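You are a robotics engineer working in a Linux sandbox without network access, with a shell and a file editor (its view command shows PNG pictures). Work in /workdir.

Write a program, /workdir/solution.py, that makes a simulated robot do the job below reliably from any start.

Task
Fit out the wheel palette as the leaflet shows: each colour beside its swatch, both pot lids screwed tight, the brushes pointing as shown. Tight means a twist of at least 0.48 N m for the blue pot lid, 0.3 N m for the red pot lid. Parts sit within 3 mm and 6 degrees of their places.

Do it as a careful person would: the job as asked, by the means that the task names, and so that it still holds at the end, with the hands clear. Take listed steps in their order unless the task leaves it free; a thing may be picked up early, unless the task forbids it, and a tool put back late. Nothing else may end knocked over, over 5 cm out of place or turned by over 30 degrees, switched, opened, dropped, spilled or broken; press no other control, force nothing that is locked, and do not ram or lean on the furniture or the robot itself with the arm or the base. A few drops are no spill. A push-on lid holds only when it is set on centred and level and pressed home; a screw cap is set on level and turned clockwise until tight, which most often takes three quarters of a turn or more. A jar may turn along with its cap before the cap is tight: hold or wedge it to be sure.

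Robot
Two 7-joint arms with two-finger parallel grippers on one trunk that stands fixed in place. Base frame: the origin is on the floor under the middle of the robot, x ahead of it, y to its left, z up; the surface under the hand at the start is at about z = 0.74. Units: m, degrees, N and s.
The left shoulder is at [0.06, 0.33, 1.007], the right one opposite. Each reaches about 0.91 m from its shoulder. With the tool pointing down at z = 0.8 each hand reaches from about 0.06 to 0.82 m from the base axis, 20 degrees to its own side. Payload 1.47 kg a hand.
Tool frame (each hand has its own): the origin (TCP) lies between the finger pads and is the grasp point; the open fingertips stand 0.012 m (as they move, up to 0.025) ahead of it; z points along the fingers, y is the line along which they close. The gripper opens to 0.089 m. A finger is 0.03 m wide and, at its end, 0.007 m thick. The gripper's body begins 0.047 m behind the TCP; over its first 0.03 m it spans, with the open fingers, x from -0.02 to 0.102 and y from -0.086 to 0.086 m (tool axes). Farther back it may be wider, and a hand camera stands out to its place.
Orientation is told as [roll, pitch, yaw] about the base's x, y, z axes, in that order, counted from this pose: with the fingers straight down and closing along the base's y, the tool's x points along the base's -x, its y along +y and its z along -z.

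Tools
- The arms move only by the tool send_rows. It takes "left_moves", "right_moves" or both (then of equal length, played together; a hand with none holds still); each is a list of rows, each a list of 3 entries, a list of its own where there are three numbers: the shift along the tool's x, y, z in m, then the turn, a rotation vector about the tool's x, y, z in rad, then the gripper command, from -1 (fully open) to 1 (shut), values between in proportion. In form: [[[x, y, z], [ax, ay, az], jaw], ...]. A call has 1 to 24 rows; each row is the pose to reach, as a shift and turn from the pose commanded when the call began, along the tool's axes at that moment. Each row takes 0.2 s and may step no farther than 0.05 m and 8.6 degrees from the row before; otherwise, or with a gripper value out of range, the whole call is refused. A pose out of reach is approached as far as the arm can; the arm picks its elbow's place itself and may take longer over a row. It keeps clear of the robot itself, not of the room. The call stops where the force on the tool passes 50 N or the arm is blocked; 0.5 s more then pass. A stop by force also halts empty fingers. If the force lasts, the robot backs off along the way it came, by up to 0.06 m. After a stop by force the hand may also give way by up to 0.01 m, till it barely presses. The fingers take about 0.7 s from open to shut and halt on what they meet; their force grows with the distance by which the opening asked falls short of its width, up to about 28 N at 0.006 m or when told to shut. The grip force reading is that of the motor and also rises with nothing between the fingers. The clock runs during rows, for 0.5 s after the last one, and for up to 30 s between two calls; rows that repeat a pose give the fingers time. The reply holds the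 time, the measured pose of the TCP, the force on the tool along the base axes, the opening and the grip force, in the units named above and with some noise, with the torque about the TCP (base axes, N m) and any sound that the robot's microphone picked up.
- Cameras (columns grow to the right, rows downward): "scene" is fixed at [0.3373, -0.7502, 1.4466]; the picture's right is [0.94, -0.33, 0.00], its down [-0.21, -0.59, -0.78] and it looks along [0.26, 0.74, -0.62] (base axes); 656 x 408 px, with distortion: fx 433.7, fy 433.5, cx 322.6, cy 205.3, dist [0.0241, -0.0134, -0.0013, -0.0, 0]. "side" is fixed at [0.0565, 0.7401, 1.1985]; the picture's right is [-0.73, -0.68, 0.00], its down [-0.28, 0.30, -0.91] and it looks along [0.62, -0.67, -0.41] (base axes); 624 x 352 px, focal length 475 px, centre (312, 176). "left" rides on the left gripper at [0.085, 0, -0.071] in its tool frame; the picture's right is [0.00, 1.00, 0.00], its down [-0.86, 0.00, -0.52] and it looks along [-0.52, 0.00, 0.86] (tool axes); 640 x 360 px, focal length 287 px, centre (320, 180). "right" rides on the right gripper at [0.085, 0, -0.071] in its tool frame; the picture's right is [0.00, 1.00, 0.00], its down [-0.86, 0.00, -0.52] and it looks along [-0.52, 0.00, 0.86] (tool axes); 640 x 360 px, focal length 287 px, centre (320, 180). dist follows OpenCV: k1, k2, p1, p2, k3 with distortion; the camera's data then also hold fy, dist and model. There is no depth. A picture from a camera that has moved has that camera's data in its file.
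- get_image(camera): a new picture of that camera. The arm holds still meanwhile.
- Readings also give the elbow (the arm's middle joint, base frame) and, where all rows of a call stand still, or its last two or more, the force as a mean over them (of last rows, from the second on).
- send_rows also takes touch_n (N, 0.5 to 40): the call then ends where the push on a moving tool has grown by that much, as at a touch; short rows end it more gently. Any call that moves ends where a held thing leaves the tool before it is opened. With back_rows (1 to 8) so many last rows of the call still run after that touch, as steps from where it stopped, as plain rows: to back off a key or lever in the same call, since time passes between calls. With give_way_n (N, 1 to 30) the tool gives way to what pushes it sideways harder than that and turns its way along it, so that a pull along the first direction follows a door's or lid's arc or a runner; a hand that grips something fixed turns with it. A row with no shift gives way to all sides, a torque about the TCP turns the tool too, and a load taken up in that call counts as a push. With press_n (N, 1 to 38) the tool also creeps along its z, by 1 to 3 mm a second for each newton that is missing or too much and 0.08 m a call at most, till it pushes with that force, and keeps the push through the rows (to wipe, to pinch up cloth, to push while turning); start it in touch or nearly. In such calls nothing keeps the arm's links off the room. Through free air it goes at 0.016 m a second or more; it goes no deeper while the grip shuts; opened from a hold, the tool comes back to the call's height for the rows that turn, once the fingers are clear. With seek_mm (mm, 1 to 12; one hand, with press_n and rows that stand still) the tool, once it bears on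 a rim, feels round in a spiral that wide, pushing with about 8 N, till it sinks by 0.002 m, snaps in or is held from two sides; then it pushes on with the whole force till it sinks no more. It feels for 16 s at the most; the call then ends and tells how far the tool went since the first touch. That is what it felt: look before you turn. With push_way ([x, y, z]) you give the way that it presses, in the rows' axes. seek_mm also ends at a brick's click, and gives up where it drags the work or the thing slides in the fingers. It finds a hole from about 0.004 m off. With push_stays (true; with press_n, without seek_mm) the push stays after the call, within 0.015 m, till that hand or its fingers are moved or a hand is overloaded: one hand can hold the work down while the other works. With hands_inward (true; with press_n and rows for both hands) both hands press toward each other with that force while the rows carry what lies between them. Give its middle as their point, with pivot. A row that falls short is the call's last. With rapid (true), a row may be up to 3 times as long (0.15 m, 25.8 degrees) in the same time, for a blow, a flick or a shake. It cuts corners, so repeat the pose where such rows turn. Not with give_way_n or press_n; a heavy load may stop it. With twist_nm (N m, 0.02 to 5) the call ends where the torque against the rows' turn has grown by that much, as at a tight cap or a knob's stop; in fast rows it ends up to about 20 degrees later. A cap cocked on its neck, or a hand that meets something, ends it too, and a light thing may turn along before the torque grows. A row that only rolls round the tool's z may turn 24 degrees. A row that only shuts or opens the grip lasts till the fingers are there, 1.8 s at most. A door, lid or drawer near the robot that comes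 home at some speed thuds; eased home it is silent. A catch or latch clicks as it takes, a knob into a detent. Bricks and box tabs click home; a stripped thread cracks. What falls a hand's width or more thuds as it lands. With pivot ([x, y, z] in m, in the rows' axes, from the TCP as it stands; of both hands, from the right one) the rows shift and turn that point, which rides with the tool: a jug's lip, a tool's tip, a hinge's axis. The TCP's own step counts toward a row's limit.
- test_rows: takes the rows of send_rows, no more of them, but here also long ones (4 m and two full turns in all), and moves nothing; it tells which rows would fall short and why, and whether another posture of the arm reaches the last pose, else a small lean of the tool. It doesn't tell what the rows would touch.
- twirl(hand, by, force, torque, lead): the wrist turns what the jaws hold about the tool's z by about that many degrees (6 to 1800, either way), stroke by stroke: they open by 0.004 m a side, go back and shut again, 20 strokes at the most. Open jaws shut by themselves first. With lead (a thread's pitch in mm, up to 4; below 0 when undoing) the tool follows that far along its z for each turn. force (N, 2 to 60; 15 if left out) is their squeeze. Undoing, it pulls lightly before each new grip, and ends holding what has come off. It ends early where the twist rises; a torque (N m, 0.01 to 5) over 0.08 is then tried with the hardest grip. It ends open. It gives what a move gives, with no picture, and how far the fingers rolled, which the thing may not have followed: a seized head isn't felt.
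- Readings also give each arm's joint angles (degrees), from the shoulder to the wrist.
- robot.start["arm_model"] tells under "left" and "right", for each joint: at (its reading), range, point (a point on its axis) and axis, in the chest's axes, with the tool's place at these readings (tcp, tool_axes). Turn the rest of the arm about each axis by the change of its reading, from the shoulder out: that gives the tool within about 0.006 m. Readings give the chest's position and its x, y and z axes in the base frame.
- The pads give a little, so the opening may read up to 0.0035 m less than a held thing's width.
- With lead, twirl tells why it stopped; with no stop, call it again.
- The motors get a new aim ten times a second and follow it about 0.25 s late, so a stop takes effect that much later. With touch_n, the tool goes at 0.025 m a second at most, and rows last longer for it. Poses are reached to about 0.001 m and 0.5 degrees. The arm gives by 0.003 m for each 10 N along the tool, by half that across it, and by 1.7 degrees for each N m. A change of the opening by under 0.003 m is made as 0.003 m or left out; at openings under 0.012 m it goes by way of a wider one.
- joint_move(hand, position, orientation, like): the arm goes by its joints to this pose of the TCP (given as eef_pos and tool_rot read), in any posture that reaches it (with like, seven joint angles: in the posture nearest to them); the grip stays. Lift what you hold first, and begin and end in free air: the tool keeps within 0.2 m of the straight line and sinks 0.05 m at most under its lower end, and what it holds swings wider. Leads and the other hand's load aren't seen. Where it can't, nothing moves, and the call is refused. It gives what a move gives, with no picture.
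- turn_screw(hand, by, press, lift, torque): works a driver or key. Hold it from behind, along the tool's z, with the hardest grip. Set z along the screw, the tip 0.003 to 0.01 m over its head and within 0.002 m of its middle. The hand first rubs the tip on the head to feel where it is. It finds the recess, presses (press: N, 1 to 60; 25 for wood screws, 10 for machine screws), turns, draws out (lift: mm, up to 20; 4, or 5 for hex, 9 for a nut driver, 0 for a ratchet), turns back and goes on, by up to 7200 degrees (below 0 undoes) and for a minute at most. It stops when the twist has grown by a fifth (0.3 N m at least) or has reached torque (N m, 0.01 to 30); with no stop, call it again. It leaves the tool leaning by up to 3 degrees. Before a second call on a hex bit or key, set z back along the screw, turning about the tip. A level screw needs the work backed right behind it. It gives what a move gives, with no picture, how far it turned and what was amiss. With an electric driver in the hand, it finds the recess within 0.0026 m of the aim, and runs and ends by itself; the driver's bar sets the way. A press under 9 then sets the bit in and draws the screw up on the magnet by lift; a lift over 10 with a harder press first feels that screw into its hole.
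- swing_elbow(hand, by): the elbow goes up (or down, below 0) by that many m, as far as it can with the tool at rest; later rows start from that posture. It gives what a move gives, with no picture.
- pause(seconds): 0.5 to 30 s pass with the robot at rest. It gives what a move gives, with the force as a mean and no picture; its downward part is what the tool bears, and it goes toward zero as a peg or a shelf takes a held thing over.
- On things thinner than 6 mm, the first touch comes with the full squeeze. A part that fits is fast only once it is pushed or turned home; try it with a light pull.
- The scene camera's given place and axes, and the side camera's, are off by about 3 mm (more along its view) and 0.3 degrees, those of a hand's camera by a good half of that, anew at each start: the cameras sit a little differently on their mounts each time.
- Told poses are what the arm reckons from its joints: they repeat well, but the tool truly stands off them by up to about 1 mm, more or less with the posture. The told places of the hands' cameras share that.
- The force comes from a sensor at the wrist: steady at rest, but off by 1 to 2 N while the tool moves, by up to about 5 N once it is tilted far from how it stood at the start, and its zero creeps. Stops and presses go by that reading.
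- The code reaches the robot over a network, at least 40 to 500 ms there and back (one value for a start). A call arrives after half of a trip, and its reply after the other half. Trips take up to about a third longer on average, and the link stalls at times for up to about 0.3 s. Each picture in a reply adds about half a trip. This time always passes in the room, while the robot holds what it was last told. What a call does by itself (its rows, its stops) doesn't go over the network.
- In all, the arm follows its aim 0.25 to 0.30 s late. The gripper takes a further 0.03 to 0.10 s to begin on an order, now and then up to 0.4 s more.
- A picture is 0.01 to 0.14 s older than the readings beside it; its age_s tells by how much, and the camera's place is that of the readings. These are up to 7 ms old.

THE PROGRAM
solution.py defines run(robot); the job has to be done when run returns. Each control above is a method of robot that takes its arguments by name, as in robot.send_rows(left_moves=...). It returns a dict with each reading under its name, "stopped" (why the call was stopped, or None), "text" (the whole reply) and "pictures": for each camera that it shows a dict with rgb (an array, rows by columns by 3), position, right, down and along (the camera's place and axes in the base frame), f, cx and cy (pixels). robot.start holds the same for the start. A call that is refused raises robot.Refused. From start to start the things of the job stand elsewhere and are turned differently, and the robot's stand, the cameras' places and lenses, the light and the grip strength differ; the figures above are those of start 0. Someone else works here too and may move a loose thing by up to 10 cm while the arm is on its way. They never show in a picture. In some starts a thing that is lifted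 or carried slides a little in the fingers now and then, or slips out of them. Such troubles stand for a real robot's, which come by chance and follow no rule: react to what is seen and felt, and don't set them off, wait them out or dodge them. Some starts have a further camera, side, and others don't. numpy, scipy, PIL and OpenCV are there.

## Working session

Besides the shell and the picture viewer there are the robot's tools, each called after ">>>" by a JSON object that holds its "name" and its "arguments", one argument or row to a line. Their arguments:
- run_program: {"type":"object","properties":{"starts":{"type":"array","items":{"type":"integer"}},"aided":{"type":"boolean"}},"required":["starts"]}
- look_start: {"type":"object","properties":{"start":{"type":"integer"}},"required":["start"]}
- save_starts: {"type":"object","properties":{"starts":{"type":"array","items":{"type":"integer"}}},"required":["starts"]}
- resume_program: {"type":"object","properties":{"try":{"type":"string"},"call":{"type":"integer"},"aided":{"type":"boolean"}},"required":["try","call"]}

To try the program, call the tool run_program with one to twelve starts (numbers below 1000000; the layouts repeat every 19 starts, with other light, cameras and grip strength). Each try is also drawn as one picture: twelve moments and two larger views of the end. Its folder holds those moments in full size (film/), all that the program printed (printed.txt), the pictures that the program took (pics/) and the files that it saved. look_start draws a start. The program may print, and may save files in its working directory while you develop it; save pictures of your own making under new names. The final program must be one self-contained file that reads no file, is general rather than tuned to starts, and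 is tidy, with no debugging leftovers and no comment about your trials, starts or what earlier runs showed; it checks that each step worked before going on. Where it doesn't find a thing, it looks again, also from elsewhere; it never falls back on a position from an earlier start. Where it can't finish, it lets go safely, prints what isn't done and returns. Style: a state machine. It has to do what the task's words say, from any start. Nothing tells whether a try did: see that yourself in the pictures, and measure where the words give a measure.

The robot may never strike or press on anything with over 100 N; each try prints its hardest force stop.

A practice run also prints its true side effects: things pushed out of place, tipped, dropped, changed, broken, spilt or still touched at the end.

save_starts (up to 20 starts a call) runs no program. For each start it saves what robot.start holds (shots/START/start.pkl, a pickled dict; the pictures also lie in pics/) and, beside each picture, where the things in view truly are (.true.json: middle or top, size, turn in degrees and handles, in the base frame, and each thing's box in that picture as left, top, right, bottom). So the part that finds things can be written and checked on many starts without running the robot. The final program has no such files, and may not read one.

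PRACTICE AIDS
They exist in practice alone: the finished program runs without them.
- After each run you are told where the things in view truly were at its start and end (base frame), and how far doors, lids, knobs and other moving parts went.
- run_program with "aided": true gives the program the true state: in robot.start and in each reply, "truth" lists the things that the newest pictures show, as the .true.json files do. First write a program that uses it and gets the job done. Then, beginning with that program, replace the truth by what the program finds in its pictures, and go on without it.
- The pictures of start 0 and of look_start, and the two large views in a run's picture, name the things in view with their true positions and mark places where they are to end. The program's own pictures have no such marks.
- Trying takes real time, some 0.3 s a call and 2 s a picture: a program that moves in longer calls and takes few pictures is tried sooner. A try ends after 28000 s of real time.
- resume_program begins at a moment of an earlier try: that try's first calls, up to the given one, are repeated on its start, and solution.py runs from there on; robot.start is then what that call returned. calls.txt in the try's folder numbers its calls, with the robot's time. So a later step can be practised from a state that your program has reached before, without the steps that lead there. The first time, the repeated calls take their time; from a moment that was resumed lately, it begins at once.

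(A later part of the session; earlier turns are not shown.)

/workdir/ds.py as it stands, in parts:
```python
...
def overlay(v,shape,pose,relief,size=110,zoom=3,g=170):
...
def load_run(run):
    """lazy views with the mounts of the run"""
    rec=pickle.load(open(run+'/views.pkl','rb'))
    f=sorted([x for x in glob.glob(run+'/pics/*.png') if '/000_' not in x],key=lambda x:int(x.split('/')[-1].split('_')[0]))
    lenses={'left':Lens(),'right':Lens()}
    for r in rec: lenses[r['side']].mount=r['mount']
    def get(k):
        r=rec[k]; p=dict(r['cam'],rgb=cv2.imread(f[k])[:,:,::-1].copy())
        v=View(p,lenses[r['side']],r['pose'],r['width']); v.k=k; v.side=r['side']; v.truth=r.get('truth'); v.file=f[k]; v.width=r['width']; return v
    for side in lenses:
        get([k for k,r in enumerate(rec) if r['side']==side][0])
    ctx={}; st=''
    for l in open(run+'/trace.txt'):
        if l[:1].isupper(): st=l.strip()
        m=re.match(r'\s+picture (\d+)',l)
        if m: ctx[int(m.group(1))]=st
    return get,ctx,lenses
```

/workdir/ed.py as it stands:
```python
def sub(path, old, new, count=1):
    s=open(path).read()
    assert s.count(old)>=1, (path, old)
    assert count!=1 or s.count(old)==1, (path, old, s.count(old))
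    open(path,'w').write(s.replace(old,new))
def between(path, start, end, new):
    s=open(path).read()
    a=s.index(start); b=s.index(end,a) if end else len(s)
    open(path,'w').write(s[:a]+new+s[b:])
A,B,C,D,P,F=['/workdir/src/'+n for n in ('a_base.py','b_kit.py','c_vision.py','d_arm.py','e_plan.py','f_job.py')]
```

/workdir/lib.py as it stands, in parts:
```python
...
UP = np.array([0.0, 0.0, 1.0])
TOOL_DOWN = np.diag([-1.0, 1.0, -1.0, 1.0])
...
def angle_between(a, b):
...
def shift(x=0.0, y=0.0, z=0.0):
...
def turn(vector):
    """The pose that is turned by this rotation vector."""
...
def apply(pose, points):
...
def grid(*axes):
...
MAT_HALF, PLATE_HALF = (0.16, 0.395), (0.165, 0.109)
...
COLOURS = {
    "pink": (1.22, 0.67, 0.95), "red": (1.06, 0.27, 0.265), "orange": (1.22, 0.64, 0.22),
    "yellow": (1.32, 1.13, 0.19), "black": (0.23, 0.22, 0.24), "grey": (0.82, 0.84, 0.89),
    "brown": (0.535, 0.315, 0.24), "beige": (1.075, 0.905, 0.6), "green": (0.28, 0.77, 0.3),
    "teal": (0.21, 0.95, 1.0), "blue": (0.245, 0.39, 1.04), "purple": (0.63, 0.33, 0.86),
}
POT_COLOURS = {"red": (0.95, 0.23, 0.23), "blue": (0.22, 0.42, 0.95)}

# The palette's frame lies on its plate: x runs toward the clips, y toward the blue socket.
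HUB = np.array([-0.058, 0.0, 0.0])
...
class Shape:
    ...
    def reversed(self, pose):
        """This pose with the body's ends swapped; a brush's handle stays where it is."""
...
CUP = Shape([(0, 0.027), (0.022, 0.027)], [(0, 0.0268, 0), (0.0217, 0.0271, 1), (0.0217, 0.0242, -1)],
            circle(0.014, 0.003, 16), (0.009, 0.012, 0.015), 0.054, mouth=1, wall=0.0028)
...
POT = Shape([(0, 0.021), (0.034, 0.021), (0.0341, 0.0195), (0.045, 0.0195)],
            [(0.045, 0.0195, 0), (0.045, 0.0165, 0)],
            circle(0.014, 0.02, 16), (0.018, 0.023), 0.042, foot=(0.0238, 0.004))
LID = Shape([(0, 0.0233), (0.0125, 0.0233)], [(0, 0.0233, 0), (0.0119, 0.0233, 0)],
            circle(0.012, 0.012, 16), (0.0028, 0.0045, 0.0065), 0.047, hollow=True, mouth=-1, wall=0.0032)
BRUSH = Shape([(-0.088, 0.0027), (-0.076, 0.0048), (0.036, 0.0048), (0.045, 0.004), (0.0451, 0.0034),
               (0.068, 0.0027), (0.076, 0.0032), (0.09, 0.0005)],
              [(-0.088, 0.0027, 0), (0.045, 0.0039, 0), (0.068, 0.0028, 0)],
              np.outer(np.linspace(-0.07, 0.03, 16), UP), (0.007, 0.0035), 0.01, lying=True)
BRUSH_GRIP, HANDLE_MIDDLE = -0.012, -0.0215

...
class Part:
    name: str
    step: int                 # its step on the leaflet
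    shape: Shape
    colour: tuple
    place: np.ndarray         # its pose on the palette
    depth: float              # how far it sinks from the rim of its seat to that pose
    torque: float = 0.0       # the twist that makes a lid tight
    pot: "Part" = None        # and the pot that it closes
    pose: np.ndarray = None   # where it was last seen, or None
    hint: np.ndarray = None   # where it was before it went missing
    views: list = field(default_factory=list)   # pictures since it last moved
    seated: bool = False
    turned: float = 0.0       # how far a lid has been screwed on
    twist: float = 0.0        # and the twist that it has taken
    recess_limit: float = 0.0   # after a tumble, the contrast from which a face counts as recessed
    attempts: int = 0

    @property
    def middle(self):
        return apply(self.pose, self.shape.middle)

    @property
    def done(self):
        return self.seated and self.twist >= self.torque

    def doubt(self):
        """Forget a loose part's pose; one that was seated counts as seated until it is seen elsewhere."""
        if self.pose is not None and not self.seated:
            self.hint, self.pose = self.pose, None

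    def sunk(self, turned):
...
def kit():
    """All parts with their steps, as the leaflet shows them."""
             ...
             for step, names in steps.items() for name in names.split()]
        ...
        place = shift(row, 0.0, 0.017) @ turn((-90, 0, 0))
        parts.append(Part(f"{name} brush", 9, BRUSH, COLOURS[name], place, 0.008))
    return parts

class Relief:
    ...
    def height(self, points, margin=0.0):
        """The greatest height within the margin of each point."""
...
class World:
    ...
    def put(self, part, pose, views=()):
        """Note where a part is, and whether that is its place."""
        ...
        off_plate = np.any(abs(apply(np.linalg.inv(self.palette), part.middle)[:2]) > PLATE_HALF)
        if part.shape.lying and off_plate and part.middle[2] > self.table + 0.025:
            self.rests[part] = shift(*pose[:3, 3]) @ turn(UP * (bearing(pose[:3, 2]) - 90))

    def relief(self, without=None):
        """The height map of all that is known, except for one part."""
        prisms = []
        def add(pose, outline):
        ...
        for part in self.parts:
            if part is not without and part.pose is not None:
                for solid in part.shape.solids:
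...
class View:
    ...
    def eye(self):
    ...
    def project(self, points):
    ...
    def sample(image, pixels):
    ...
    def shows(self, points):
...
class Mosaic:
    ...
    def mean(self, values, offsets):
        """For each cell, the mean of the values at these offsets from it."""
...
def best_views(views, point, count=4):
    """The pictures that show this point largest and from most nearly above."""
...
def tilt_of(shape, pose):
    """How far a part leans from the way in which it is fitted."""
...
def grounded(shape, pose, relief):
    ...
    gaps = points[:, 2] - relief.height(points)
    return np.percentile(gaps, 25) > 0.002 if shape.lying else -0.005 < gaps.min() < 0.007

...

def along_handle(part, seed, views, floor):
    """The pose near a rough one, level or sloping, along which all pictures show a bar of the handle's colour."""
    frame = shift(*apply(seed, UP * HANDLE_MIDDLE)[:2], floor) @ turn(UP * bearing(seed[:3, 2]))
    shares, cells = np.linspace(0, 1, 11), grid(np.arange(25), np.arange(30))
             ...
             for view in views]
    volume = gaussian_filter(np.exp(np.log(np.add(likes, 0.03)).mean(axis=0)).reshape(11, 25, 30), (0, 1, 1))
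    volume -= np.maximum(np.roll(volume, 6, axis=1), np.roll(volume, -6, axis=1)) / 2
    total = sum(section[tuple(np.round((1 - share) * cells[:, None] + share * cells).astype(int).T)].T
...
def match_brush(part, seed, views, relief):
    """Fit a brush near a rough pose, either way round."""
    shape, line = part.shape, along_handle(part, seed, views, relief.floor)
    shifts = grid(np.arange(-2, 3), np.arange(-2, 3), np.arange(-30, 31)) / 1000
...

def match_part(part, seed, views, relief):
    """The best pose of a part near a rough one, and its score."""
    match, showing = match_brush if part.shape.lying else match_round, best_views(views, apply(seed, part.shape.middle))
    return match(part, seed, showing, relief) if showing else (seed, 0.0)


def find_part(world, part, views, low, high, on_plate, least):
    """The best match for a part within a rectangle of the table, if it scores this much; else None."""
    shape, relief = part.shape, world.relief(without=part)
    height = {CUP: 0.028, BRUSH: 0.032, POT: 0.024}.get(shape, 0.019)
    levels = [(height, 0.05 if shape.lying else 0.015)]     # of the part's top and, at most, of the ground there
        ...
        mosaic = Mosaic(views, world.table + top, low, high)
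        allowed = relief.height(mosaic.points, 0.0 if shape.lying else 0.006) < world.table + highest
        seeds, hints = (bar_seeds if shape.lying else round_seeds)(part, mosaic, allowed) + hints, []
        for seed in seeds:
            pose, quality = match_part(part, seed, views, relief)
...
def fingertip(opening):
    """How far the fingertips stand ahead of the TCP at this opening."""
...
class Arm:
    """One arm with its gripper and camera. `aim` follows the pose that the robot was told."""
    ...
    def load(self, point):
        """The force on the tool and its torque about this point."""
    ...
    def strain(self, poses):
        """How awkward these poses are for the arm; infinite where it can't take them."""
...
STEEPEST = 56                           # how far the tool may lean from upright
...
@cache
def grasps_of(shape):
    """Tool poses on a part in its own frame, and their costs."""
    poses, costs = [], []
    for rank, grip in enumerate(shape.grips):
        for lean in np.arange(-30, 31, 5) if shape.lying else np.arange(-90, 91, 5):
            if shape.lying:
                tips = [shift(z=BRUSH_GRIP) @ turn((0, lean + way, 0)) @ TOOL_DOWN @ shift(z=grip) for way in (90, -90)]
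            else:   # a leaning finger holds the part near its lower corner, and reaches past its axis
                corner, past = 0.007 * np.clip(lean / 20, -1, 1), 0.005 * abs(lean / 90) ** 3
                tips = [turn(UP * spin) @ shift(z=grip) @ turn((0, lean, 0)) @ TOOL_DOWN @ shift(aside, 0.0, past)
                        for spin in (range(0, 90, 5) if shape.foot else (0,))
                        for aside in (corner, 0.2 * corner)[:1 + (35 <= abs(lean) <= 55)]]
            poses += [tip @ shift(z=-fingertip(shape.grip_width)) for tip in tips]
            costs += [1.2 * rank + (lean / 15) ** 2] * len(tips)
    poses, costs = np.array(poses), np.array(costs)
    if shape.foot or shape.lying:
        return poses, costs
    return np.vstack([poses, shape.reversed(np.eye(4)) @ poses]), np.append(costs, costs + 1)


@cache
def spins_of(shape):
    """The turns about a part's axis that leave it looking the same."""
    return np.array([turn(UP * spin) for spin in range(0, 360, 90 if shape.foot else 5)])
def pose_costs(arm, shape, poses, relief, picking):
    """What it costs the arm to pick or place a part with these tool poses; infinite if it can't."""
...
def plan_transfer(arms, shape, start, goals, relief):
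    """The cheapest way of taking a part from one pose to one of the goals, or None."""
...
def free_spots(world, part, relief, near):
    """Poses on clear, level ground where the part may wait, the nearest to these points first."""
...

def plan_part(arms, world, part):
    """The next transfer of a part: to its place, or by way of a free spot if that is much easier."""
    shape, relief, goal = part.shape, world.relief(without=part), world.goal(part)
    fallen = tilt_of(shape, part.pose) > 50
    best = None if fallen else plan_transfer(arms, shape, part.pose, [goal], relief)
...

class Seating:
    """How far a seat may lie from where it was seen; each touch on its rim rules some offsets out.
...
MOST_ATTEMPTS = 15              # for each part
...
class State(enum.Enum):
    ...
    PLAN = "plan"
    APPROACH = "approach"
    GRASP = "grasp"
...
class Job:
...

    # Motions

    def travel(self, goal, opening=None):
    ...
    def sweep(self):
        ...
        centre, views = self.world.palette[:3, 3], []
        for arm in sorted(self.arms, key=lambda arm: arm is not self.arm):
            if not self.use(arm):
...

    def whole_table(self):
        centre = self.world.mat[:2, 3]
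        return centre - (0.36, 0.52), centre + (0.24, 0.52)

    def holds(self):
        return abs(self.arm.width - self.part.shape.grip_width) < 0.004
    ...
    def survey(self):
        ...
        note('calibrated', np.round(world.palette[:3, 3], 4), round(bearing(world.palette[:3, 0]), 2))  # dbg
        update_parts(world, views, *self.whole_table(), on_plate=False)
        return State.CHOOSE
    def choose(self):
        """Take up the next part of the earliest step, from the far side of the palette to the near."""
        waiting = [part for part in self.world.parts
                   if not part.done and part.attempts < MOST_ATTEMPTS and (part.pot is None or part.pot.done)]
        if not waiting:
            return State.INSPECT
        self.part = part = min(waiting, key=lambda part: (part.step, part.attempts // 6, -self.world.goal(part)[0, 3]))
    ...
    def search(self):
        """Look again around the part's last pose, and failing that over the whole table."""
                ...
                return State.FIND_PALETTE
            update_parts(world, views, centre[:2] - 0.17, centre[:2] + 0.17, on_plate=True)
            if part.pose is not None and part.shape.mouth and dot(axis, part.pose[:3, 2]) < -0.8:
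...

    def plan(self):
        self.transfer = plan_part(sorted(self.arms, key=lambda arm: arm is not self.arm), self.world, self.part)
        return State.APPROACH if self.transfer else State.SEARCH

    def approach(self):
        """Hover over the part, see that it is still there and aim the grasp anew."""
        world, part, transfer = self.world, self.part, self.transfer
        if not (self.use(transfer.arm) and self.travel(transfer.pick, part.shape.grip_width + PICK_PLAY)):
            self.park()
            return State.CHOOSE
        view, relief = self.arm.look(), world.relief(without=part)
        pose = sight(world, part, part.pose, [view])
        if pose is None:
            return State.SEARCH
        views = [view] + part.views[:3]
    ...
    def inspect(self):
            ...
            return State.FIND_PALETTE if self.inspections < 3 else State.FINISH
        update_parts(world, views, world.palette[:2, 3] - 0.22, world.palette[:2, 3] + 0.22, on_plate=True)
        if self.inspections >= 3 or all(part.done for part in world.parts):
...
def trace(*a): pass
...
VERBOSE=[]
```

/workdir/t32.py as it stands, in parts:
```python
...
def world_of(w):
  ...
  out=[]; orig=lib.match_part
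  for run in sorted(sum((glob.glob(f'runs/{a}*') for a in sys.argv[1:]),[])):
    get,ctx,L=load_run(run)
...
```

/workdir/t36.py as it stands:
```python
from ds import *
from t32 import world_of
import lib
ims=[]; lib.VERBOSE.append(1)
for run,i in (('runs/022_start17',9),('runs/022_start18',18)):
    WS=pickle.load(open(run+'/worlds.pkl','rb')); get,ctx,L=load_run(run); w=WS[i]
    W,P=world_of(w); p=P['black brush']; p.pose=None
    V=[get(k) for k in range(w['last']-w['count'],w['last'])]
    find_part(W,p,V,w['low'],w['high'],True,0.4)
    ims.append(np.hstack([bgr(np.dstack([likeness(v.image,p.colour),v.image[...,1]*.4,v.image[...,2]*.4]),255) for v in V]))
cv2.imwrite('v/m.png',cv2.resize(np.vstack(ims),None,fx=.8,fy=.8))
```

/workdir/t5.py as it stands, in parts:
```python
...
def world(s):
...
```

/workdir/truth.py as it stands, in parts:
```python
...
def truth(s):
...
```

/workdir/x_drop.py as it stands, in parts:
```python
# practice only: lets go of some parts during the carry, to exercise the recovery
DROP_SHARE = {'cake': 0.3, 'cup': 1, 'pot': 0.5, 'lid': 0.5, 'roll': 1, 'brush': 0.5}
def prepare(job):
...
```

View /workdir/v/m.png

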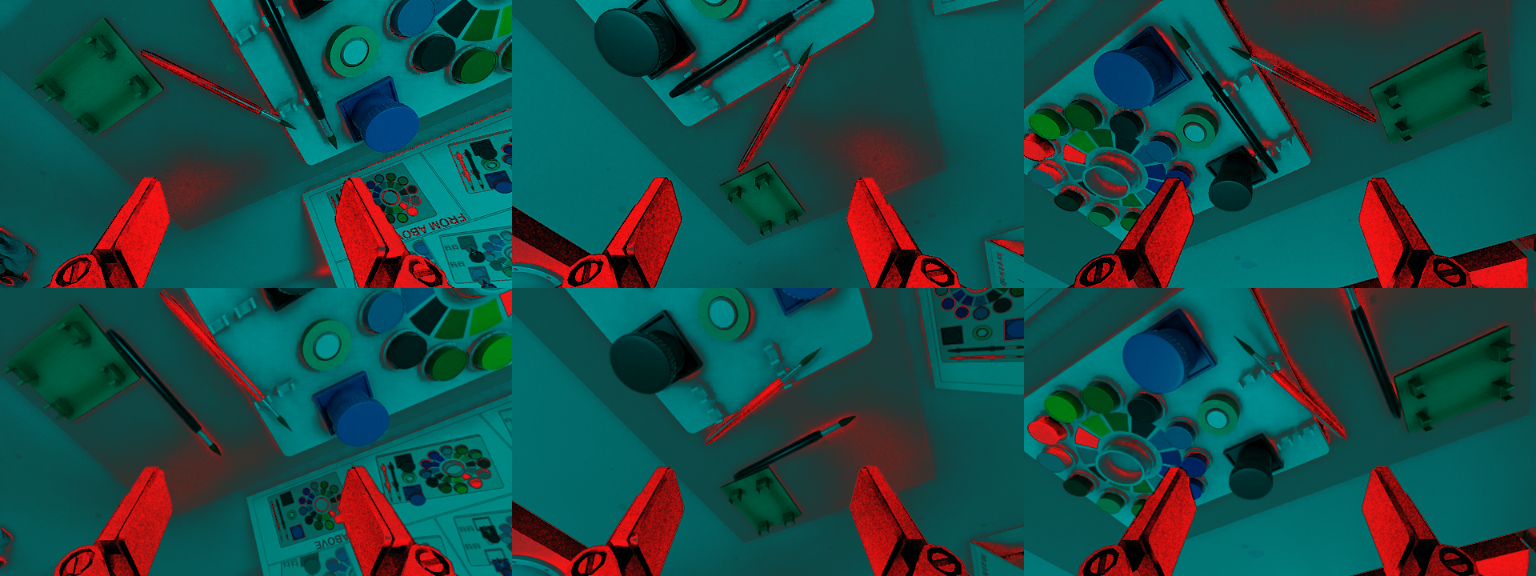

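```bash
cd /workdir; export OMP_NUM_THREADS=1 OPENBLAS_NUM_THREADS=1; cat > t37.py <<'E'
from ds import *
from t32 import world_of
for run in sorted(glob.glob('runs/02[12]_*')):
    WS=pickle.load(open(run+'/worlds.pkl','rb')); get,ctx,L=load_run(run); w=WS[-1]
    W,P=world_of(w); V=[get(k) for k in range(w['last']-w['count'],w['last'])]; out=[]
    for n in ('black brush','red brush'):
        p=P[n]
        if p.pose is None or not p.seated: continue
        pts=apply(p.pose,grid([-0.002,0,0.002],[0],np.linspace(-.05,.01,16)))
        c=np.vstack([v.sample(v.image,v.project(pts))[v.shows(pts)] for v in V])
        out+= [np.round(np.median(c,axis=0),2),np.round(np.percentile(c[:,0],[15,85]),2)]
    print(run[5:],*out)
E
python t37.py
```

```text
021_start59 [0.15 0.15 0.18] [0.09 0.33] [0.95 0.15 0.16] [0.79 1.08]
021_start60 [0.15 0.15 0.17] [0.1  0.32] [0.9  0.16 0.16] [0.76 1.06]
021_start61 [0.17 0.17 0.19] [0.08 0.43] [0.9  0.16 0.16] [0.74 1.04]
021_start62 [0.15 0.15 0.16] [0.1  0.39] [0.98 0.14 0.14] [0.8 1.2]
021_start63 [0.18 0.18 0.19] [0.1  0.47] [0.99 0.19 0.19] [0.84 1.1 ]
021_start64 [0.15 0.14 0.15] [0.1  0.28] [0.96 0.15 0.15] [0.83 1.09]
021_start65 [0.2  0.19 0.19] [0.15 0.46] [1.07 0.19 0.18] [0.94 1.24]
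021_start66 [0.16 0.16 0.18] [0.12 0.48] [0.97 0.21 0.21] [0.85 1.08]
021_start67 [0.21 0.2  0.2 ] [0.13 0.52] [0.94 0.19 0.18] [0.81 1.07]
021_start68 [0.15 0.14 0.15] [0.1  0.43] [0.87 0.14 0.14] [0.73 0.98]
021_start69 [0.15 0.16 0.16] [0.11 0.47] [0.92 0.16 0.15] [0.78 1.08]
021_start70 [0.21 0.2  0.21] [0.11 0.37] [0.97 0.17 0.17] [0.76 1.11]
022_start13 [0.16 0.15 0.17] [0.11 0.5 ] [0.96 0.16 0.17] [0.83 1.07]
022_start17 [0.88 0.12 0.12] [0.75 1.15]
022_start18 [0.93 0.17 0.16] [0.82 1.05]
022_start4 [0.19 0.19 0.2 ] [0.11 0.49] [0.96 0.19 0.18] [0.8 1.1]
022_start6 [0.2  0.2  0.21] [0.11 0.37] [0.95 0.18 0.18] [0.8  1.08]
022_start8
```

```bash
cd /workdir; export OMP_NUM_THREADS=1 OPENBLAS_NUM_THREADS=1; python - <<'E'
from ed import *
sub(B,'POT_COLOURS = {"red": (0.95, 0.23, 0.23), "blue": (0.22, 0.42, 0.95)}\n','POT_COLOURS = {"red": (0.95, 0.23, 0.23), "blue": (0.22, 0.42, 0.95)}\nBRUSH_COLOURS = {"red": (1.03, 0.19, 0.19), "black": (0.16, 0.16, 0.17)}\n')
sub(B,'BRUSH, COLOURS[name]','BRUSH, BRUSH_COLOURS[name]')
sub(B,'np.outer(np.linspace(-0.07, 0.03, 16), UP), (0.007','grid((-0.002, 0.002), (-0.002, 0.002), np.linspace(-0.07, 0.03, 16)), (0.007')
sub(C,'np.percentile(gaps, 25) > 0.002 if','np.percentile(gaps, 12) > 0 if')
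sub(C,'def along_handle(part, seed, views, floor):','def along_handle(part, seed, views, relief):')
sub(C,'[:2], floor) @','[:2], relief.floor) @')
sub(C,'along_handle(part, seed, views, relief.floor)','along_handle(part, seed, views, relief)')
sub(C,'''    volume = gaussian_filter(np.exp(np.log(np.add(likes, 0.03)).mean(axis=0)).reshape(11, 25, 30), (0, 1, 1))
''','''    volume = np.exp(np.log(np.add(likes, 0.03)).mean(axis=0)) * (points[:, 2] > relief.height(points))
    volume = gaussian_filter(volume.reshape(11, 25, 30), (0, 1, 1))
''')
E
python build.py --lib; python t36.py;  python t35.py 8 022_start17 022_start18 022_start8 | grep black
```

```text
1872 lines
   seed black brush [ 0.619 -0.271  0.772] [ 0.6487 -0.2548  0.758 ] 5 0.66
   seed black brush [ 0.605 -0.279  0.772] [ 0.6487 -0.2545  0.7587] 4 0.66
   seed black brush [ 0.615 -0.225  0.772] [ 0.6505 -0.2148  0.7684] 13 0.68
   seed black brush [ 0.728 -0.22   0.772] [ 0.699  -0.2207  0.7602] 1 0.17
022_start17 9 black brush (array([ 0.6495, -0.254 ,  0.7588]), 4, 33, 0.66) 1
022_start17 10 black brush (array([ 0.6494, -0.2539,  0.7584]), 4, 33, 0.67) 1
022_start17 11 black brush (array([ 0.6497, -0.254 ,  0.7586]), 4, 33, 0.65) 2
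022_start17 12 black brush (array([ 0.6493, -0.2538,  0.7583]), 4, 33, 0.64) 2
022_start17 13 black brush (array([ 0.6495, -0.2539,  0.7584]), 4, 33, 0.66) 1
022_start17 14 black brush (array([ 0.6494, -0.2538,  0.7589]), 4, 33, 0.65) 1
022_start17 15 black brush (array([ 0.6494, -0.2539,  0.7583]), 4, 33, 0.65) 2
022_start17 16 black brush (array([ 0.6505, -0.2558,  0.7604]), 6, 31, 0.47) 2
022_start18 18 black brush (array([ 0.6515, -0.2145,  0.7686]), 13, 16, 0.68) 1
022_start18 19 black brush (array([ 0.6514, -0.2144,  0.7684]), 13, 16, 0.62) 2
022_start18 20 black brush (array([ 0.6513, -0.2145,  0.7684]), 12, 16, 0.61) 2
022_start18 21 black brush (array([ 0.6511, -0.2146,  0.7688]), 12, 16, 0.62) 2
022_start18 22 black brush (array([ 0.6512, -0.2144,  0.7688]), 12, 16, 0.62) 3
022_start18 23 black brush (array([ 0.6513, -0.2145,  0.7684]), 12, 16, 0.62) 2
022_start18 24 black brush (array([ 0.6512, -0.2145,  0.7686]), 12, 16, 0.59) 2
022_start18 25 black brush (array([ 0.6514, -0.2144,  0.7685]), 12, 16, 0.62) 2
022_start8 21 black brush (array([0.6752, 0.0548, 0.7799]), 4, 127, 0.71) 1
022_start8 22 black brush (array([0.6751, 0.0548, 0.7797]), 4, 127, 0.73) 1
022_start8 23 black brush (array([0.675 , 0.0547, 0.7801]), 5, 127, 0.67) 1
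022_start8 24 black brush (array([0.6751, 0.0547, 0.7798]), 4, 127, 0.77) 1
022_start8 25 black brush (array([0.6751, 0.0548, 0.7798]), 4, 127, 0.73) 1
022_start8 26 black brush (array([0.6751, 0.0547, 0.78  ]), 5, 127, 0.72) 1
022_start8 33 black brush (array([0.6751, 0.0547, 0.7798]), 4, 127, 0.73) 1
022_start8 34 black brush (array([0.675 , 0.0547, 0.7799]), 5, 127, 0.72) 1
```

```bash
cd /workdir; export OMP_NUM_THREADS=1 OPENBLAS_NUM_THREADS=1; cat > t38.py <<'E'
"""brushes in the surveys of earlier runs, against what those runs found"""
from ds import *
from t32 import world_of
import sys,time
for run in sorted(sum((glob.glob(f'runs/{a}*') for a in sys.argv[1:]),[])):
    try: WS=pickle.load(open(run+'/worlds.pkl','rb'))
    except FileNotFoundError: continue
    get,ctx,L=load_run(run); w=WS[0]; W,P=world_of(w); T=open(run+'/trace.txt').read()
    V=[get(k) for k in range(w['last']-w['count'],w['last'])]; out=[]
    for n in ('red brush','black brush'):
        p=P[n]; t=time.time(); pose=find_part(W,p,V,w['low'],w['high'],False,0.4)
        m=re.search(r'found %s \(array\(\[(.*?)\]\), (\d+), ([\d.]+)'%n,T)
        if pose is not None: W.put(p,pose)
        out+=[None if pose is None or not m else (np.round((p.middle-np.array(eval(m.group(1))))*1e3,1).tolist(),round(tilt_of(BRUSH,pose)),round(p.score,2),m.group(3))]
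    print(run[5:],*out,flush=True)
E
python t38.py 019 020 021 022
```

```text
019_start11 ([-0.0, 0.0, 0.0], 0, 0.76, '0.71') ([0.0, -0.0, -0.0], 0, 0.68, '0.71')
019_start16 ([-0.0, -0.0, -0.0], 0, 0.73, '0.67') ([0.0, 0.0, 0.0], 0, 0.74, '0.71')
019_start17 ([0.0, -0.0, -0.0], 0, 0.71, '0.65') ([0.0, 0.0, -0.0], 0, 0.73, '0.69')
019_start2 ([-0.0, -0.0, -0.0], 0, 0.71, '0.64') ([0.0, 0.0, -0.0], 0, 0.72, '0.68')
019_start23 ([0.0, -0.0, -0.0], 0, 0.68, '0.64') ([-0.0, 0.0, 0.0], 0, 0.67, '0.68')
019_start31 ([0.0, 0.0, -0.0], 0, 0.72, '0.64') ([-0.0, -0.0, -0.0], 0, 0.68, '0.67')
019_start46 ([0.0, -0.0, 0.0], 0, 0.73, '0.67') ([0.0, -0.0, -0.0], 0, 0.72, '0.72')
019_start6 ([-0.0, -0.0, -0.0], 0, 0.75, '0.68') ([-0.0, 0.0, -0.0], 0, 0.7, '0.69')
020_start0 ([-0.0, 0.0, -0.0], 0, 0.73, '0.67') ([-0.0, -0.0, -0.0], 0, 0.7, '0.68')
020_start11 ([-0.0, -0.0, -0.0], 0, 0.75, '0.7') ([-0.0, -0.0, 0.0], 0, 0.68, '0.71')
020_start2 ([0.0, 0.0, -0.0], 0, 0.71, '0.64') ([0.0, -0.0, -0.0], 0, 0.71, '0.67')
020_start23 ([-0.0, -0.0, 0.0], 0, 0.68, '0.65') ([-0.0, -0.0, -0.0], 0, 0.63, '0.64')
020_start44 ([0.0, 0.0, -0.0], 0, 0.7, '0.62') ([-0.0, 0.0, -0.0], 0, 0.64, '0.63')
021_start59 ([-0.0, -0.0, -0.0], 0, 0.71, '0.67') ([-0.0, 0.0, -0.0], 0, 0.69, '0.68')
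021_start60 ([0.0, 0.0, 0.0], 0, 0.69, '0.63') ([0.0, -0.0, 0.0], 0, 0.7, '0.68')
021_start61 ([-0.0, 0.0, 0.0], 0, 0.69, '0.64') ([0.0, 0.0, 0.0], 0, 0.72, '0.68')
021_start62 ([0.0, -0.0, -0.0], 0, 0.72, '0.67') ([-0.0, 0.0, 0.0], 0, 0.73, '0.7')
021_start63 ([-0.0, -0.0, -0.0], 0, 0.74, '0.68') ([-0.0, -0.0, -0.0], 0, 0.7, '0.69')
021_start64 ([-0.0, 0.0, 0.0], 0, 0.72, '0.65') ([-0.0, 0.0, -0.0], 0, 0.74, '0.73')
021_start65 ([-0.0, 0.1, 0.1], 0, 0.76, '0.69') ([0.0, 0.0, 0.0], 0, 0.75, '0.74')
021_start66 ([-0.0, 0.0, 0.0], 0, 0.7, '0.64') ([0.0, 0.0, -0.0], 0, 0.68, '0.69')
021_start67 ([-0.0, -0.0, 0.0], 0, 0.75, '0.7') ([0.0, -0.0, 0.0], 0, 0.71, '0.75')
021_start68 ([-0.0, 0.0, 0.0], 0, 0.74, '0.67') ([-0.0, 0.0, 0.0], 0, 0.73, '0.71')
021_start69 ([0.0, -0.0, 0.0], 0, 0.74, '0.66') ([-0.0, 0.0, 0.0], 0, 0.71, '0.72')
021_start70 ([-0.0, 0.0, -0.0], 0, 0.71, '0.66') ([-0.0, 0.0, 0.0], 0, 0.73, '0.73')
022_start13 ([0.0, -0.0, 0.0], 0, 0.72, '0.65') ([0.0, -0.0, -0.0], 0, 0.74, '0.71')
022_start17 ([0.0, 0.0, 0.0], 0, 0.72, '0.65') ([0.0, 0.0, 0.0], 0, 0.74, '0.68')
022_start18 ([0.0, -0.0, 0.0], 0, 0.73, '0.66') ([0.0, 0.0, -0.0], 0, 0.66, '0.67')
022_start4 ([0.0, -0.0, -0.0], 0, 0.69, '0.65') ([0.0, -0.0, -0.0], 0, 0.69, '0.69')
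022_start6 ([0.0, 0.0, -0.0], 0, 0.74, '0.67') ([-0.0, -0.0, 0.0], 0, 0.7, '0.69')
022_start8 ([0.1, -0.0, 0.1], 0, 0.74, '0.69') ([0.0, 0.0, 0.0], 0, 0.76, '0.7')
```

```bash
cd /workdir; export OMP_NUM_THREADS=1 OPENBLAS_NUM_THREADS=1; cat > t36.py <<'E'
from ds import *
from t32 import world_of
import lib,sys
ims=[]; lib.VERBOSE.append(1)
run='runs/022_start13'
WS=pickle.load(open(run+'/worlds.pkl','rb')); get,ctx,L=load_run(run)
w=[w for w in WS if w['last']==82][0]
W,P=world_of(w); p=P['mixing cup']; p.pose=None
V=[get(k) for k in range(w['last']-w['count'],w['last'])]
pose=find_part(W,p,V,w['low'],w['high'],True,0.4); R=W.relief()
t=[v.truth['mixing cup'] for v in V if 'mixing cup' in v.truth][0]; print(t)
tp,q=match_part(p,shift(*t['centre']-CUP.middle),V,R); print(apply(tp,CUP.middle),tilt_of(CUP,tp),q)
cv2.imwrite('v/m.png',np.vstack([np.hstack([overlay(v,CUP,x,R,130,3) for v in V]) for x in (pose,tp)]))
E
python t36.py | grep -v flat
```

```text
   seed mixing cup [0.74  0.022 0.757] [0.7291 0.0138 0.7653] 51 0.64
   seed mixing cup [ 0.752 -0.016  0.757] [ 0.7319 -0.0233  0.7626] 52 0.26
   seed mixing cup [ 0.758 -0.076  0.757] [ 0.7481 -0.0778  0.7479] 0 0.0
   seed mixing cup [ 0.742 -0.062  0.757] [ 0.7242 -0.0718  0.7716] 51 0.29
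   seed mixing cup [ 0.774 -0.208  0.757] [ 0.781  -0.1904  0.8059] 0 0.11
   seed mixing cup [0.768 0.108 0.757] [0.7674 0.093  0.7869] 0 0.11
   seed mixing cup [ 0.55  -0.172  0.771] [ 0.5524 -0.1477  0.7811] 57 0.3
   seed mixing cup [ 0.624 -0.15   0.771] [ 0.6266 -0.1382  0.7784] 25 0.64
   seed mixing cup [0.658 0.008 0.771] [ 0.6357 -0.0051  0.7938] 93 0.23
   seed mixing cup [ 0.538 -0.212  0.771] [ 0.5306 -0.2039  0.7847] 51 0.28
   seed mixing cup [ 0.78  -0.208  0.771] [ 0.8006 -0.2189  0.7399] 0 0.0
   seed mixing cup [ 0.548 -0.12   0.771] [ 0.5683 -0.1065  0.7779] 0 0.13
   seed mixing cup [0.66  0.01  0.787] [0.6483 0.0069 0.788 ] 92 0.21
   seed mixing cup [ 0.544 -0.158  0.787] [ 0.5522 -0.146   0.7787] 51 0.23
   seed mixing cup [ 0.694 -0.006  0.787] [ 0.6835 -0.0074  0.7797] 52 0.15
   seed mixing cup [ 0.628 -0.134  0.787] [ 0.6266 -0.1382  0.7784] 25 0.64
   seed mixing cup [ 0.576 -0.158  0.787] [ 0.5649 -0.1556  0.7876] 89 0.24
   seed mixing cup [ 0.552 -0.112  0.787] [ 0.5704 -0.1052  0.7779] 0 0.11
{'name': 'mixing cup', 'centre': [0.629, -0.142, 0.788], 'size': [0.054, 0.054, 0.022], 'yaw': 124.0, 'tilt': 25, 'foot_top_z': [0.765, 0.811]}
[ 0.6286 -0.1424  0.7884] 25.1465608411559 0.6363919288989547
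```

View /workdir/v/m.png

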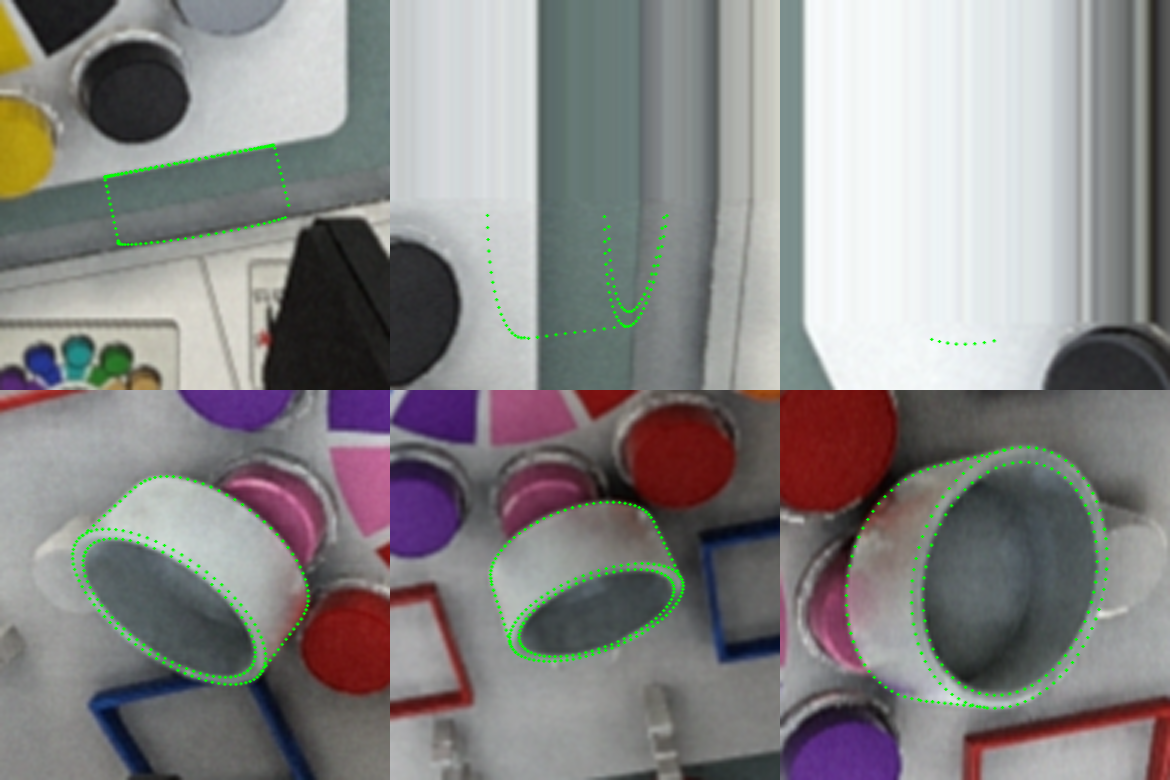

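```bash
cd /workdir; export OMP_NUM_THREADS=1 OPENBLAS_NUM_THREADS=1; python - <<'E'
from ed import *
# single view
between(C,'def match_part','def find_part','''def match_part(part, seed, views, relief):
    """The best pose of a part near a rough one, and its score; that is lower if just one picture shows it."""
    showing = best_views(views, apply(seed, part.shape.middle))
    if not showing:
        return seed, 0.0
    pose, score = (match_brush if part.shape.lying else match_round)(part, seed, showing, relief)
    return pose, score * (1.0 if len(best_views(showing, apply(pose, part.shape.middle))) > 1 else 0.7)


''')
# grips along the handle
sub(B,'BRUSH_GRIP, HANDLE_MIDDLE = -0.012, -0.0215','HANDLE_MIDDLE, HANDLE_GRIPS = -0.0215, (-0.012, 0.008, -0.032, 0.028, -0.052)')
between(P,'@cache\ndef grasps_of','@cache\ndef spins_of','''@cache
def grasps_of(shape):
    """Tool poses on a part in its own frame, and their costs."""
    tips = []
    for rank, grip in enumerate(shape.grips):
        for lean in np.arange(-30, 31, 5) if shape.lying else np.arange(-90, 91, 5):
            cost = 1.2 * rank + (lean / 15) ** 2
            if shape.lying:
                tips += [(shift(z=along) @ turn((0, lean + way, 0)) @ TOOL_DOWN @ shift(z=grip), cost + 5 * k ** 0.5)
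                         for k, along in enumerate(HANDLE_GRIPS) for way in (90, -90)]
            else:   # a leaning finger holds the part near its lower corner, and reaches past its axis
                corner, past = 0.007 * np.clip(lean / 20, -1, 1), 0.005 * abs(lean / 90) ** 3
                tips += [(turn(UP * spin) @ shift(z=grip) @ turn((0, lean, 0)) @ TOOL_DOWN @ shift(aside, 0, past), cost)
                         for spin in (range(0, 90, 5) if shape.foot else (0,))
                         for aside in (corner, 0.2 * corner)[:1 + (35 <= abs(lean) <= 55)]]
    if not (shape.foot or shape.lying):
        tips += [(shape.reversed(np.eye(4)) @ tip, cost + 1) for tip, cost in tips]
    poses, costs = map(np.array, zip(*tips))
    return poses @ shift(z=-fingertip(shape.grip_width)), costs


''')
# blockers
sub(B,'''    pose: np.ndarray = None   # where''','''    makes_way: "Part" = None  # the part for which it was moved aside
    pose: np.ndarray = None   # where''')
sub(B,'''    def relief(self, without=None):
        """The height map of all that is known, except for one part."""''','''    def relief(self, *without):
        """The height map of all that is known, except for these parts."""''')
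sub(B,'if part is not without and','if part not in without and')
for f in (C,P,F):
    s=open(f).read().replace('relief(without=','relief('); open(f,'w').write(s)
sub(B,'def relief(self, *without):','def relief(self, without=()):') if False else None
sub(P,'''def plan_part(arms, world, part):
    """The next transfer of a part: to its place, or by way of a free spot if that is much easier."""
    shape, relief, goal = part.shape, world.relief(part), world.goal(part)
''','''def plan_part(arms, world, part, relief):
    """The next transfer of a part: to its place, or by way of a free spot if that is much easier."""
    shape, goal = part.shape, world.goal(part)
''')
sub(P,'''class Seating:''','''def plan_room(arms, world, part):
    """A neighbour that keeps the fingers from this part, and its transfer to a free spot; or None."""
    def distance(other):
        return np.linalg.norm(apply(part.pose, part.shape.skin) - other.middle, axis=1).min()

    others = [other for other in world.parts if other is not part and other.pose is not None
              and not (other.seated and other.shape in (POT, LID)) and distance(other) < 0.06]
    for other in sorted(others, key=distance):
        if plan_part(arms, world, part, world.relief(part, other)):
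            relief = world.relief(other)
            spots = free_spots(world, other, relief, (other.middle,))
            transfer = plan_transfer(arms, other.shape, other.pose, spots[:5], relief)
            if transfer:
                return other, replace(transfer, final=False)
    return None


class Seating:''')
sub(F,'''    APPROACH = "approach"''','''    MAKE_ROOM = "make_room"
    APPROACH = "approach"''')
between(F,'    def plan(self):','    def approach(self):','''    def plan(self):
        self.transfer = plan_part(self.arms_in_turn, self.world, self.part, self.world.relief(self.part))
        return State.APPROACH if self.transfer else State.SEARCH if self.part.attempts < 4 else State.MAKE_ROOM

    def make_room(self):
        """No grasp fits: set the neighbour that is in the way aside, until this part is done."""
        room = plan_room(self.arms_in_turn, self.world, self.part)
        if room is None:
            return State.SEARCH
        neighbour, self.transfer = room
        neighbour.makes_way, self.part = self.part, neighbour
        return State.APPROACH

''')
s=open(F).read().replace('sorted(self.arms, key=lambda arm: arm is not self.arm)','self.arms_in_turn'); open(F,'w').write(s)
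sub(F,'''    # Motions
''','''    @property
    def arms_in_turn(self):
        return sorted(self.arms, key=lambda arm: arm is not self.arm)

    # Motions
''')
sub(F,'''        waiting = [part for part in self.world.parts
                   if not part.done and part.attempts < MOST_ATTEMPTS and (part.pot is None or part.pot.done)]
''','''        waiting = [part for part in self.world.parts
                   if not part.done and part.attempts < MOST_ATTEMPTS and (part.pot is None or part.pot.done)]
        waiting = [part for part in waiting if part.makes_way not in waiting] or waiting
''')
sub(F,'''    def whole_table(self):
        centre = self.world.mat[:2, 3]
        return centre - (0.36, 0.52), centre + (0.24, 0.52)
''','''    def table_around(self, point=0.0, span=np.inf):
        """The corners of the table in front of the leaflet, as far as it lies within the span of a point."""
        centre = self.world.mat[:2, 3]
        return np.maximum(centre - (0.4, 0.56), point - span), np.minimum(centre + (0.24, 0.56), point + span)
''')
s=open(F).read().replace('self.whole_table()','self.table_around()').replace('centre[:2] - 0.17, centre[:2] + 0.17','*self.table_around(centre[:2], 0.17)').replace('world.palette[:2, 3] - 0.22, world.palette[:2, 3] + 0.22','*self.table_around(world.palette[:2, 3], 0.22)'); open(F,'w').write(s)
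E
python build.py --lib; grep -n 'relief(' src/*.py | grep -v 'relief()' | cut -c1-170
```

```text
1909 lines
src/b_kit.py:286:    def relief(self, *without):
src/c_vision.py:452:    shape, relief = part.shape, world.relief(part)
src/c_vision.py:503:    fitted, quality = fit_part(shape, pose, views, world.relief(part), spread, FINE)
src/e_plan.py:181:        if plan_part(arms, world, part, world.relief(part, other)):
src/e_plan.py:182:            relief = world.relief(other)
src/f_job.py:223:        self.transfer = plan_part(self.arms_in_turn, self.world, self.part, self.world.relief(self.part))
src/f_job.py:241:        view, relief = self.arm.look(), world.relief(part)
src/f_job.py:380:        self.stroke = plan_stroke(self.arms_in_turn, lid, self.world.relief(lid))
```

```bash
cd /workdir; export OMP_NUM_THREADS=1 OPENBLAS_NUM_THREADS=1; python - <<'E'
from ed import *
between(F,'    def table_around','    def holds','''    def whole_table(self):
        centre = self.world.mat[:2, 3]
        return centre - (0.36, 0.52), centre + (0.24, 0.52)

''')
s=open(F).read().replace('*self.table_around(centre[:2], 0.17)','centre[:2] - 0.17, centre[:2] + 0.17').replace('*self.table_around(world.palette[:2, 3], 0.22)','world.palette[:2, 3] - 0.22, world.palette[:2, 3] + 0.22').replace('self.table_around()','self.whole_table()'); open(F,'w').write(s)
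sub(C,'''< world.table + highest
''','''< world.table + highest
        allowed &= mosaic.points[..., 0] < world.mat[0, 3] + MAT_HALF[0] + 0.08     # not behind the leaflet
''')
E
python build.py --lib; cat t24.py | head -20; cat > t39.py <<'E'
from ds import *
from t32 import world_of
import time
class R: start=pickle.load(open(glob.glob('shots/*/start.pkl')[0],'rb'))
arms=[Arm(R,'left'),Arm(R,'right')]
for run,name,idx in (('022_start4','teal cake',(0,2,4)),('022_start8','black brush',(0,)),('022_start17','black brush',(0,)),('022_start18','black brush',(0,)),('022_start18','red brush',(0,)),('022_start13','mixing cup',(0,)),('022_start13','red brush',(0,))):
    WS=pickle.load(open('runs/'+run+'/worlds.pkl','rb')); get,ctx,L=load_run('runs/'+run)
    ws=[w for w in WS if ctx[w['last']-1]=='SEARCH '+name]
    for i in idx:
        w=ws[i]; W,P=world_of(w); p=P[name]; p.pose=None
        V=[get(k) for k in range(w['last']-w['count'],w['last'])]
        W.put(p,find_part(W,p,V,w['low'],w['high'],True,0.4)); t=time.time()
        T=plan_part(arms,W,p,W.relief(p))
        print(run,name,p.middle,round(p.score,2),T and (T.arm.side,T.final,round(T.cost,1),np.round((np.linalg.inv(p.pose)@T.pick)[:3,3],3)),round(time.time()-t,1))
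        if not T:
            t=time.time(); r=plan_room(arms,W,p); print('   room',r and (r[0].name,r[1].cost,r[1].goal[:3,3]),round(time.time()-t,1))
E
python t39.py
```

```text
1909 lines
from ds import *
import time
V,W,T,P=setup(0); W=pickle.load(open('v/world0.pkl','rb')) if 0 else W
class R: start=pickle.load(open('shots/0/start.pkl','rb'))
arms=Arm(R,'left'),Arm(R,'right')
for n in ('orange cake','yellow cake'): W.put(P[n],W.goal(P[n]))
rng=np.random.default_rng(1)
for name in ('red cake','blue lid','mixing cup','blue pot','tape roll'):
  p=P[name]
  for xy,tilt in (((0.6847,-0.036),90),((0.78,0.3),90),((0.75,-0.3),180),((0.42,0.0),90)):
    if name!='red cake' and xy[1]==-0.036 or (name=='blue pot' and tilt>100): continue
    rel=W.relief(without=p); pose=resting(p.shape,shift(*xy,0)@turn(tilt*heading(np.float64(rng.uniform(0,360)))),rel.height(np.array([*xy,0.])))
    W.put(p,pose); out=[]; t=time.time()
    for _ in range(4):
        tr=plan_part(arms,W,p)
        if tr is None: out.append(None); break
        out.append(f"{tr.arm.side[0]} c{tr.cost:.0f} {angle_between(tr.pick[:3,2],-UP):.0f}/{angle_between(tr.place[:3,2],-UP):.0f}->{tilt_of(p.shape,tr.goal):.0f}@{np.round(tr.goal[:2,3],2)}")
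        W.put(p,tr.goal)
        if tr.final: break
    print(name,xy,tilt,out,round(time.time()-t)); W.put(p,None); W.rests.clear()
022_start4 teal cake [ 0.5822 -0.1102  0.7777] 0.58 None 0.2
   room ('green cake', np.float64(0.07476635809146569), array([ 0.4743, -0.0403,  0.748 ])) 1.1
022_start4 teal cake [ 0.5819 -0.1115  0.7768] 0.72 None 0.2
   room ('green cake', np.float64(0.062459261056875194), array([ 0.4743, -0.0403,  0.748 ])) 1.5
022_start4 teal cake [ 0.5816 -0.1116  0.7768] 0.76 None 0.2
   room ('green cake', np.float64(0.06243827891009679), array([ 0.4743, -0.0403,  0.748 ])) 1.5
022_start8 black brush [0.6752 0.0548 0.7799] 0.71 ('left', False, np.float64(20.2), array([ 0.009, -0.019,  0.014])) 2.7
022_start17 black brush [ 0.6495 -0.254   0.7588] 0.66 ('right', True, np.float64(0.6), array([-0.   , -0.018, -0.01 ])) 0.1
022_start18 black brush [ 0.6515 -0.2145  0.7686] 0.68 None 1.4
   room None 1.4
022_start18 red brush [ 0.6465 -0.2222  0.7729] 0.67 ('right', True, np.float64(3.5), array([ 0.003, -0.017, -0.009])) 0.1
022_start13 mixing cup [ 0.6286 -0.1424  0.7883] 0.64 ('right', True, np.float64(0.9), array([-0.   ,  0.   ,  0.031])) 0.3
022_start13 red brush [ 0.5903 -0.2755  0.7704] 0.67 ('right', True, np.float64(2.1), array([ 0.002, -0.021, -0.01 ])) 0.1
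```

```bash
cd /workdir; export OMP_NUM_THREADS=1 OPENBLAS_NUM_THREADS=1; cat > t40.py <<'E'
from ds import *
from t32 import world_of
class R: start=pickle.load(open(glob.glob('shots/*/start.pkl')[0],'rb'))
arms=[Arm(R,'left'),Arm(R,'right')]
run,name='022_start18','black brush'
WS=pickle.load(open('runs/'+run+'/worlds.pkl','rb')); get,ctx,L=load_run('runs/'+run)
ws=[w for w in WS if ctx[w['last']-1]=='SEARCH '+name]
for w in ws[:2]:
    W,P=world_of(w); p=P[name]; p.pose=None
    V=[get(k) for k in range(w['last']-w['count'],w['last'])]
    W.put(p,find_part(W,p,V,w['low'],w['high'],True,0.4)); print(P['red brush'].middle,P['red brush'].seated,W.palette[:3,3],list(W.rests.values())[0][:3,3])
    rel=W.relief(p); g,c=grasps_of(BRUSH)
    for arm in arms:
        poses=p.pose@spins_of(BRUSH)[None]@g[:,None]
        ok=angle_between(poses[...,:3,2],-UP)<STEEPEST
        print(arm.side,ok.sum(),np.isfinite(arm.strain(poses[ok])).sum(),np.isfinite(pose_costs(arm,BRUSH,poses,rel,True)).sum())
    print(len(free_spots(W,p,rel,(p.middle,))), plan_part(arms,W,p,rel))
E
python t40.py | cut -c1-200 | head -20
```

```text
[ 0.6487 -0.2296  0.7331] False [ 0.6746 -0.0495  0.7619] [ 0.5563 -0.345   0.7702]
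left 5460 969 0
right 5460 3937 0
16 None
[ 0.676  -0.1748  0.7789] True [ 0.6748 -0.0489  0.7619] [ 0.5563 -0.345   0.7702]
left 5460 974 0
right 5460 3935 0
16 None
```

```bash
cd /workdir; export OMP_NUM_THREADS=1 OPENBLAS_NUM_THREADS=1; python - <<'E'
from ed import *
sub(B,'if part.shape.lying and off_plate and part.middle[2] > self.table + 0.025:','if abs(pose[2, 2]) < 0.05 and part.shape.lying and off_plate and part.middle[2] > self.table + 0.025:')
sub(B,'if abs(pose[2, 2]) < 0.05 and part.shape.lying and off_plate','if part.shape.lying and abs(pose[2, 2]) < 0.05 and off_plate')
E
python build.py --lib; python t40.py | cut -c1-100 | grep -v '^ '| head; sed -i "s/'brush': 0.5/'brush': 1/" x_drop.py; python build.py x_drop.py
```

```text
1909 lines
[ 0.6487 -0.2296  0.7331] False [ 0.6746 -0.0495  0.7619] [ 0.5563 -0.345   0.7702]
left 5460 969 0
right 5460 3937 92
16 Transfer(arm=<lib.Arm object at 0x7f6a3334b750>, pick=array([[ 0.9519,  0.279 ,  0.1264,  0.6553]
[ 0.676  -0.1748  0.7789] True [ 0.6748 -0.0489  0.7619] [ 0.5563 -0.345   0.7702]
left 5460 974 0
right 5460 3935 83
16 Transfer(arm=<lib.Arm object at 0x7f6a3334b750>, pick=array([[ 0.9523,  0.2778,  0.126 ,  0.6553]
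1932 lines
```

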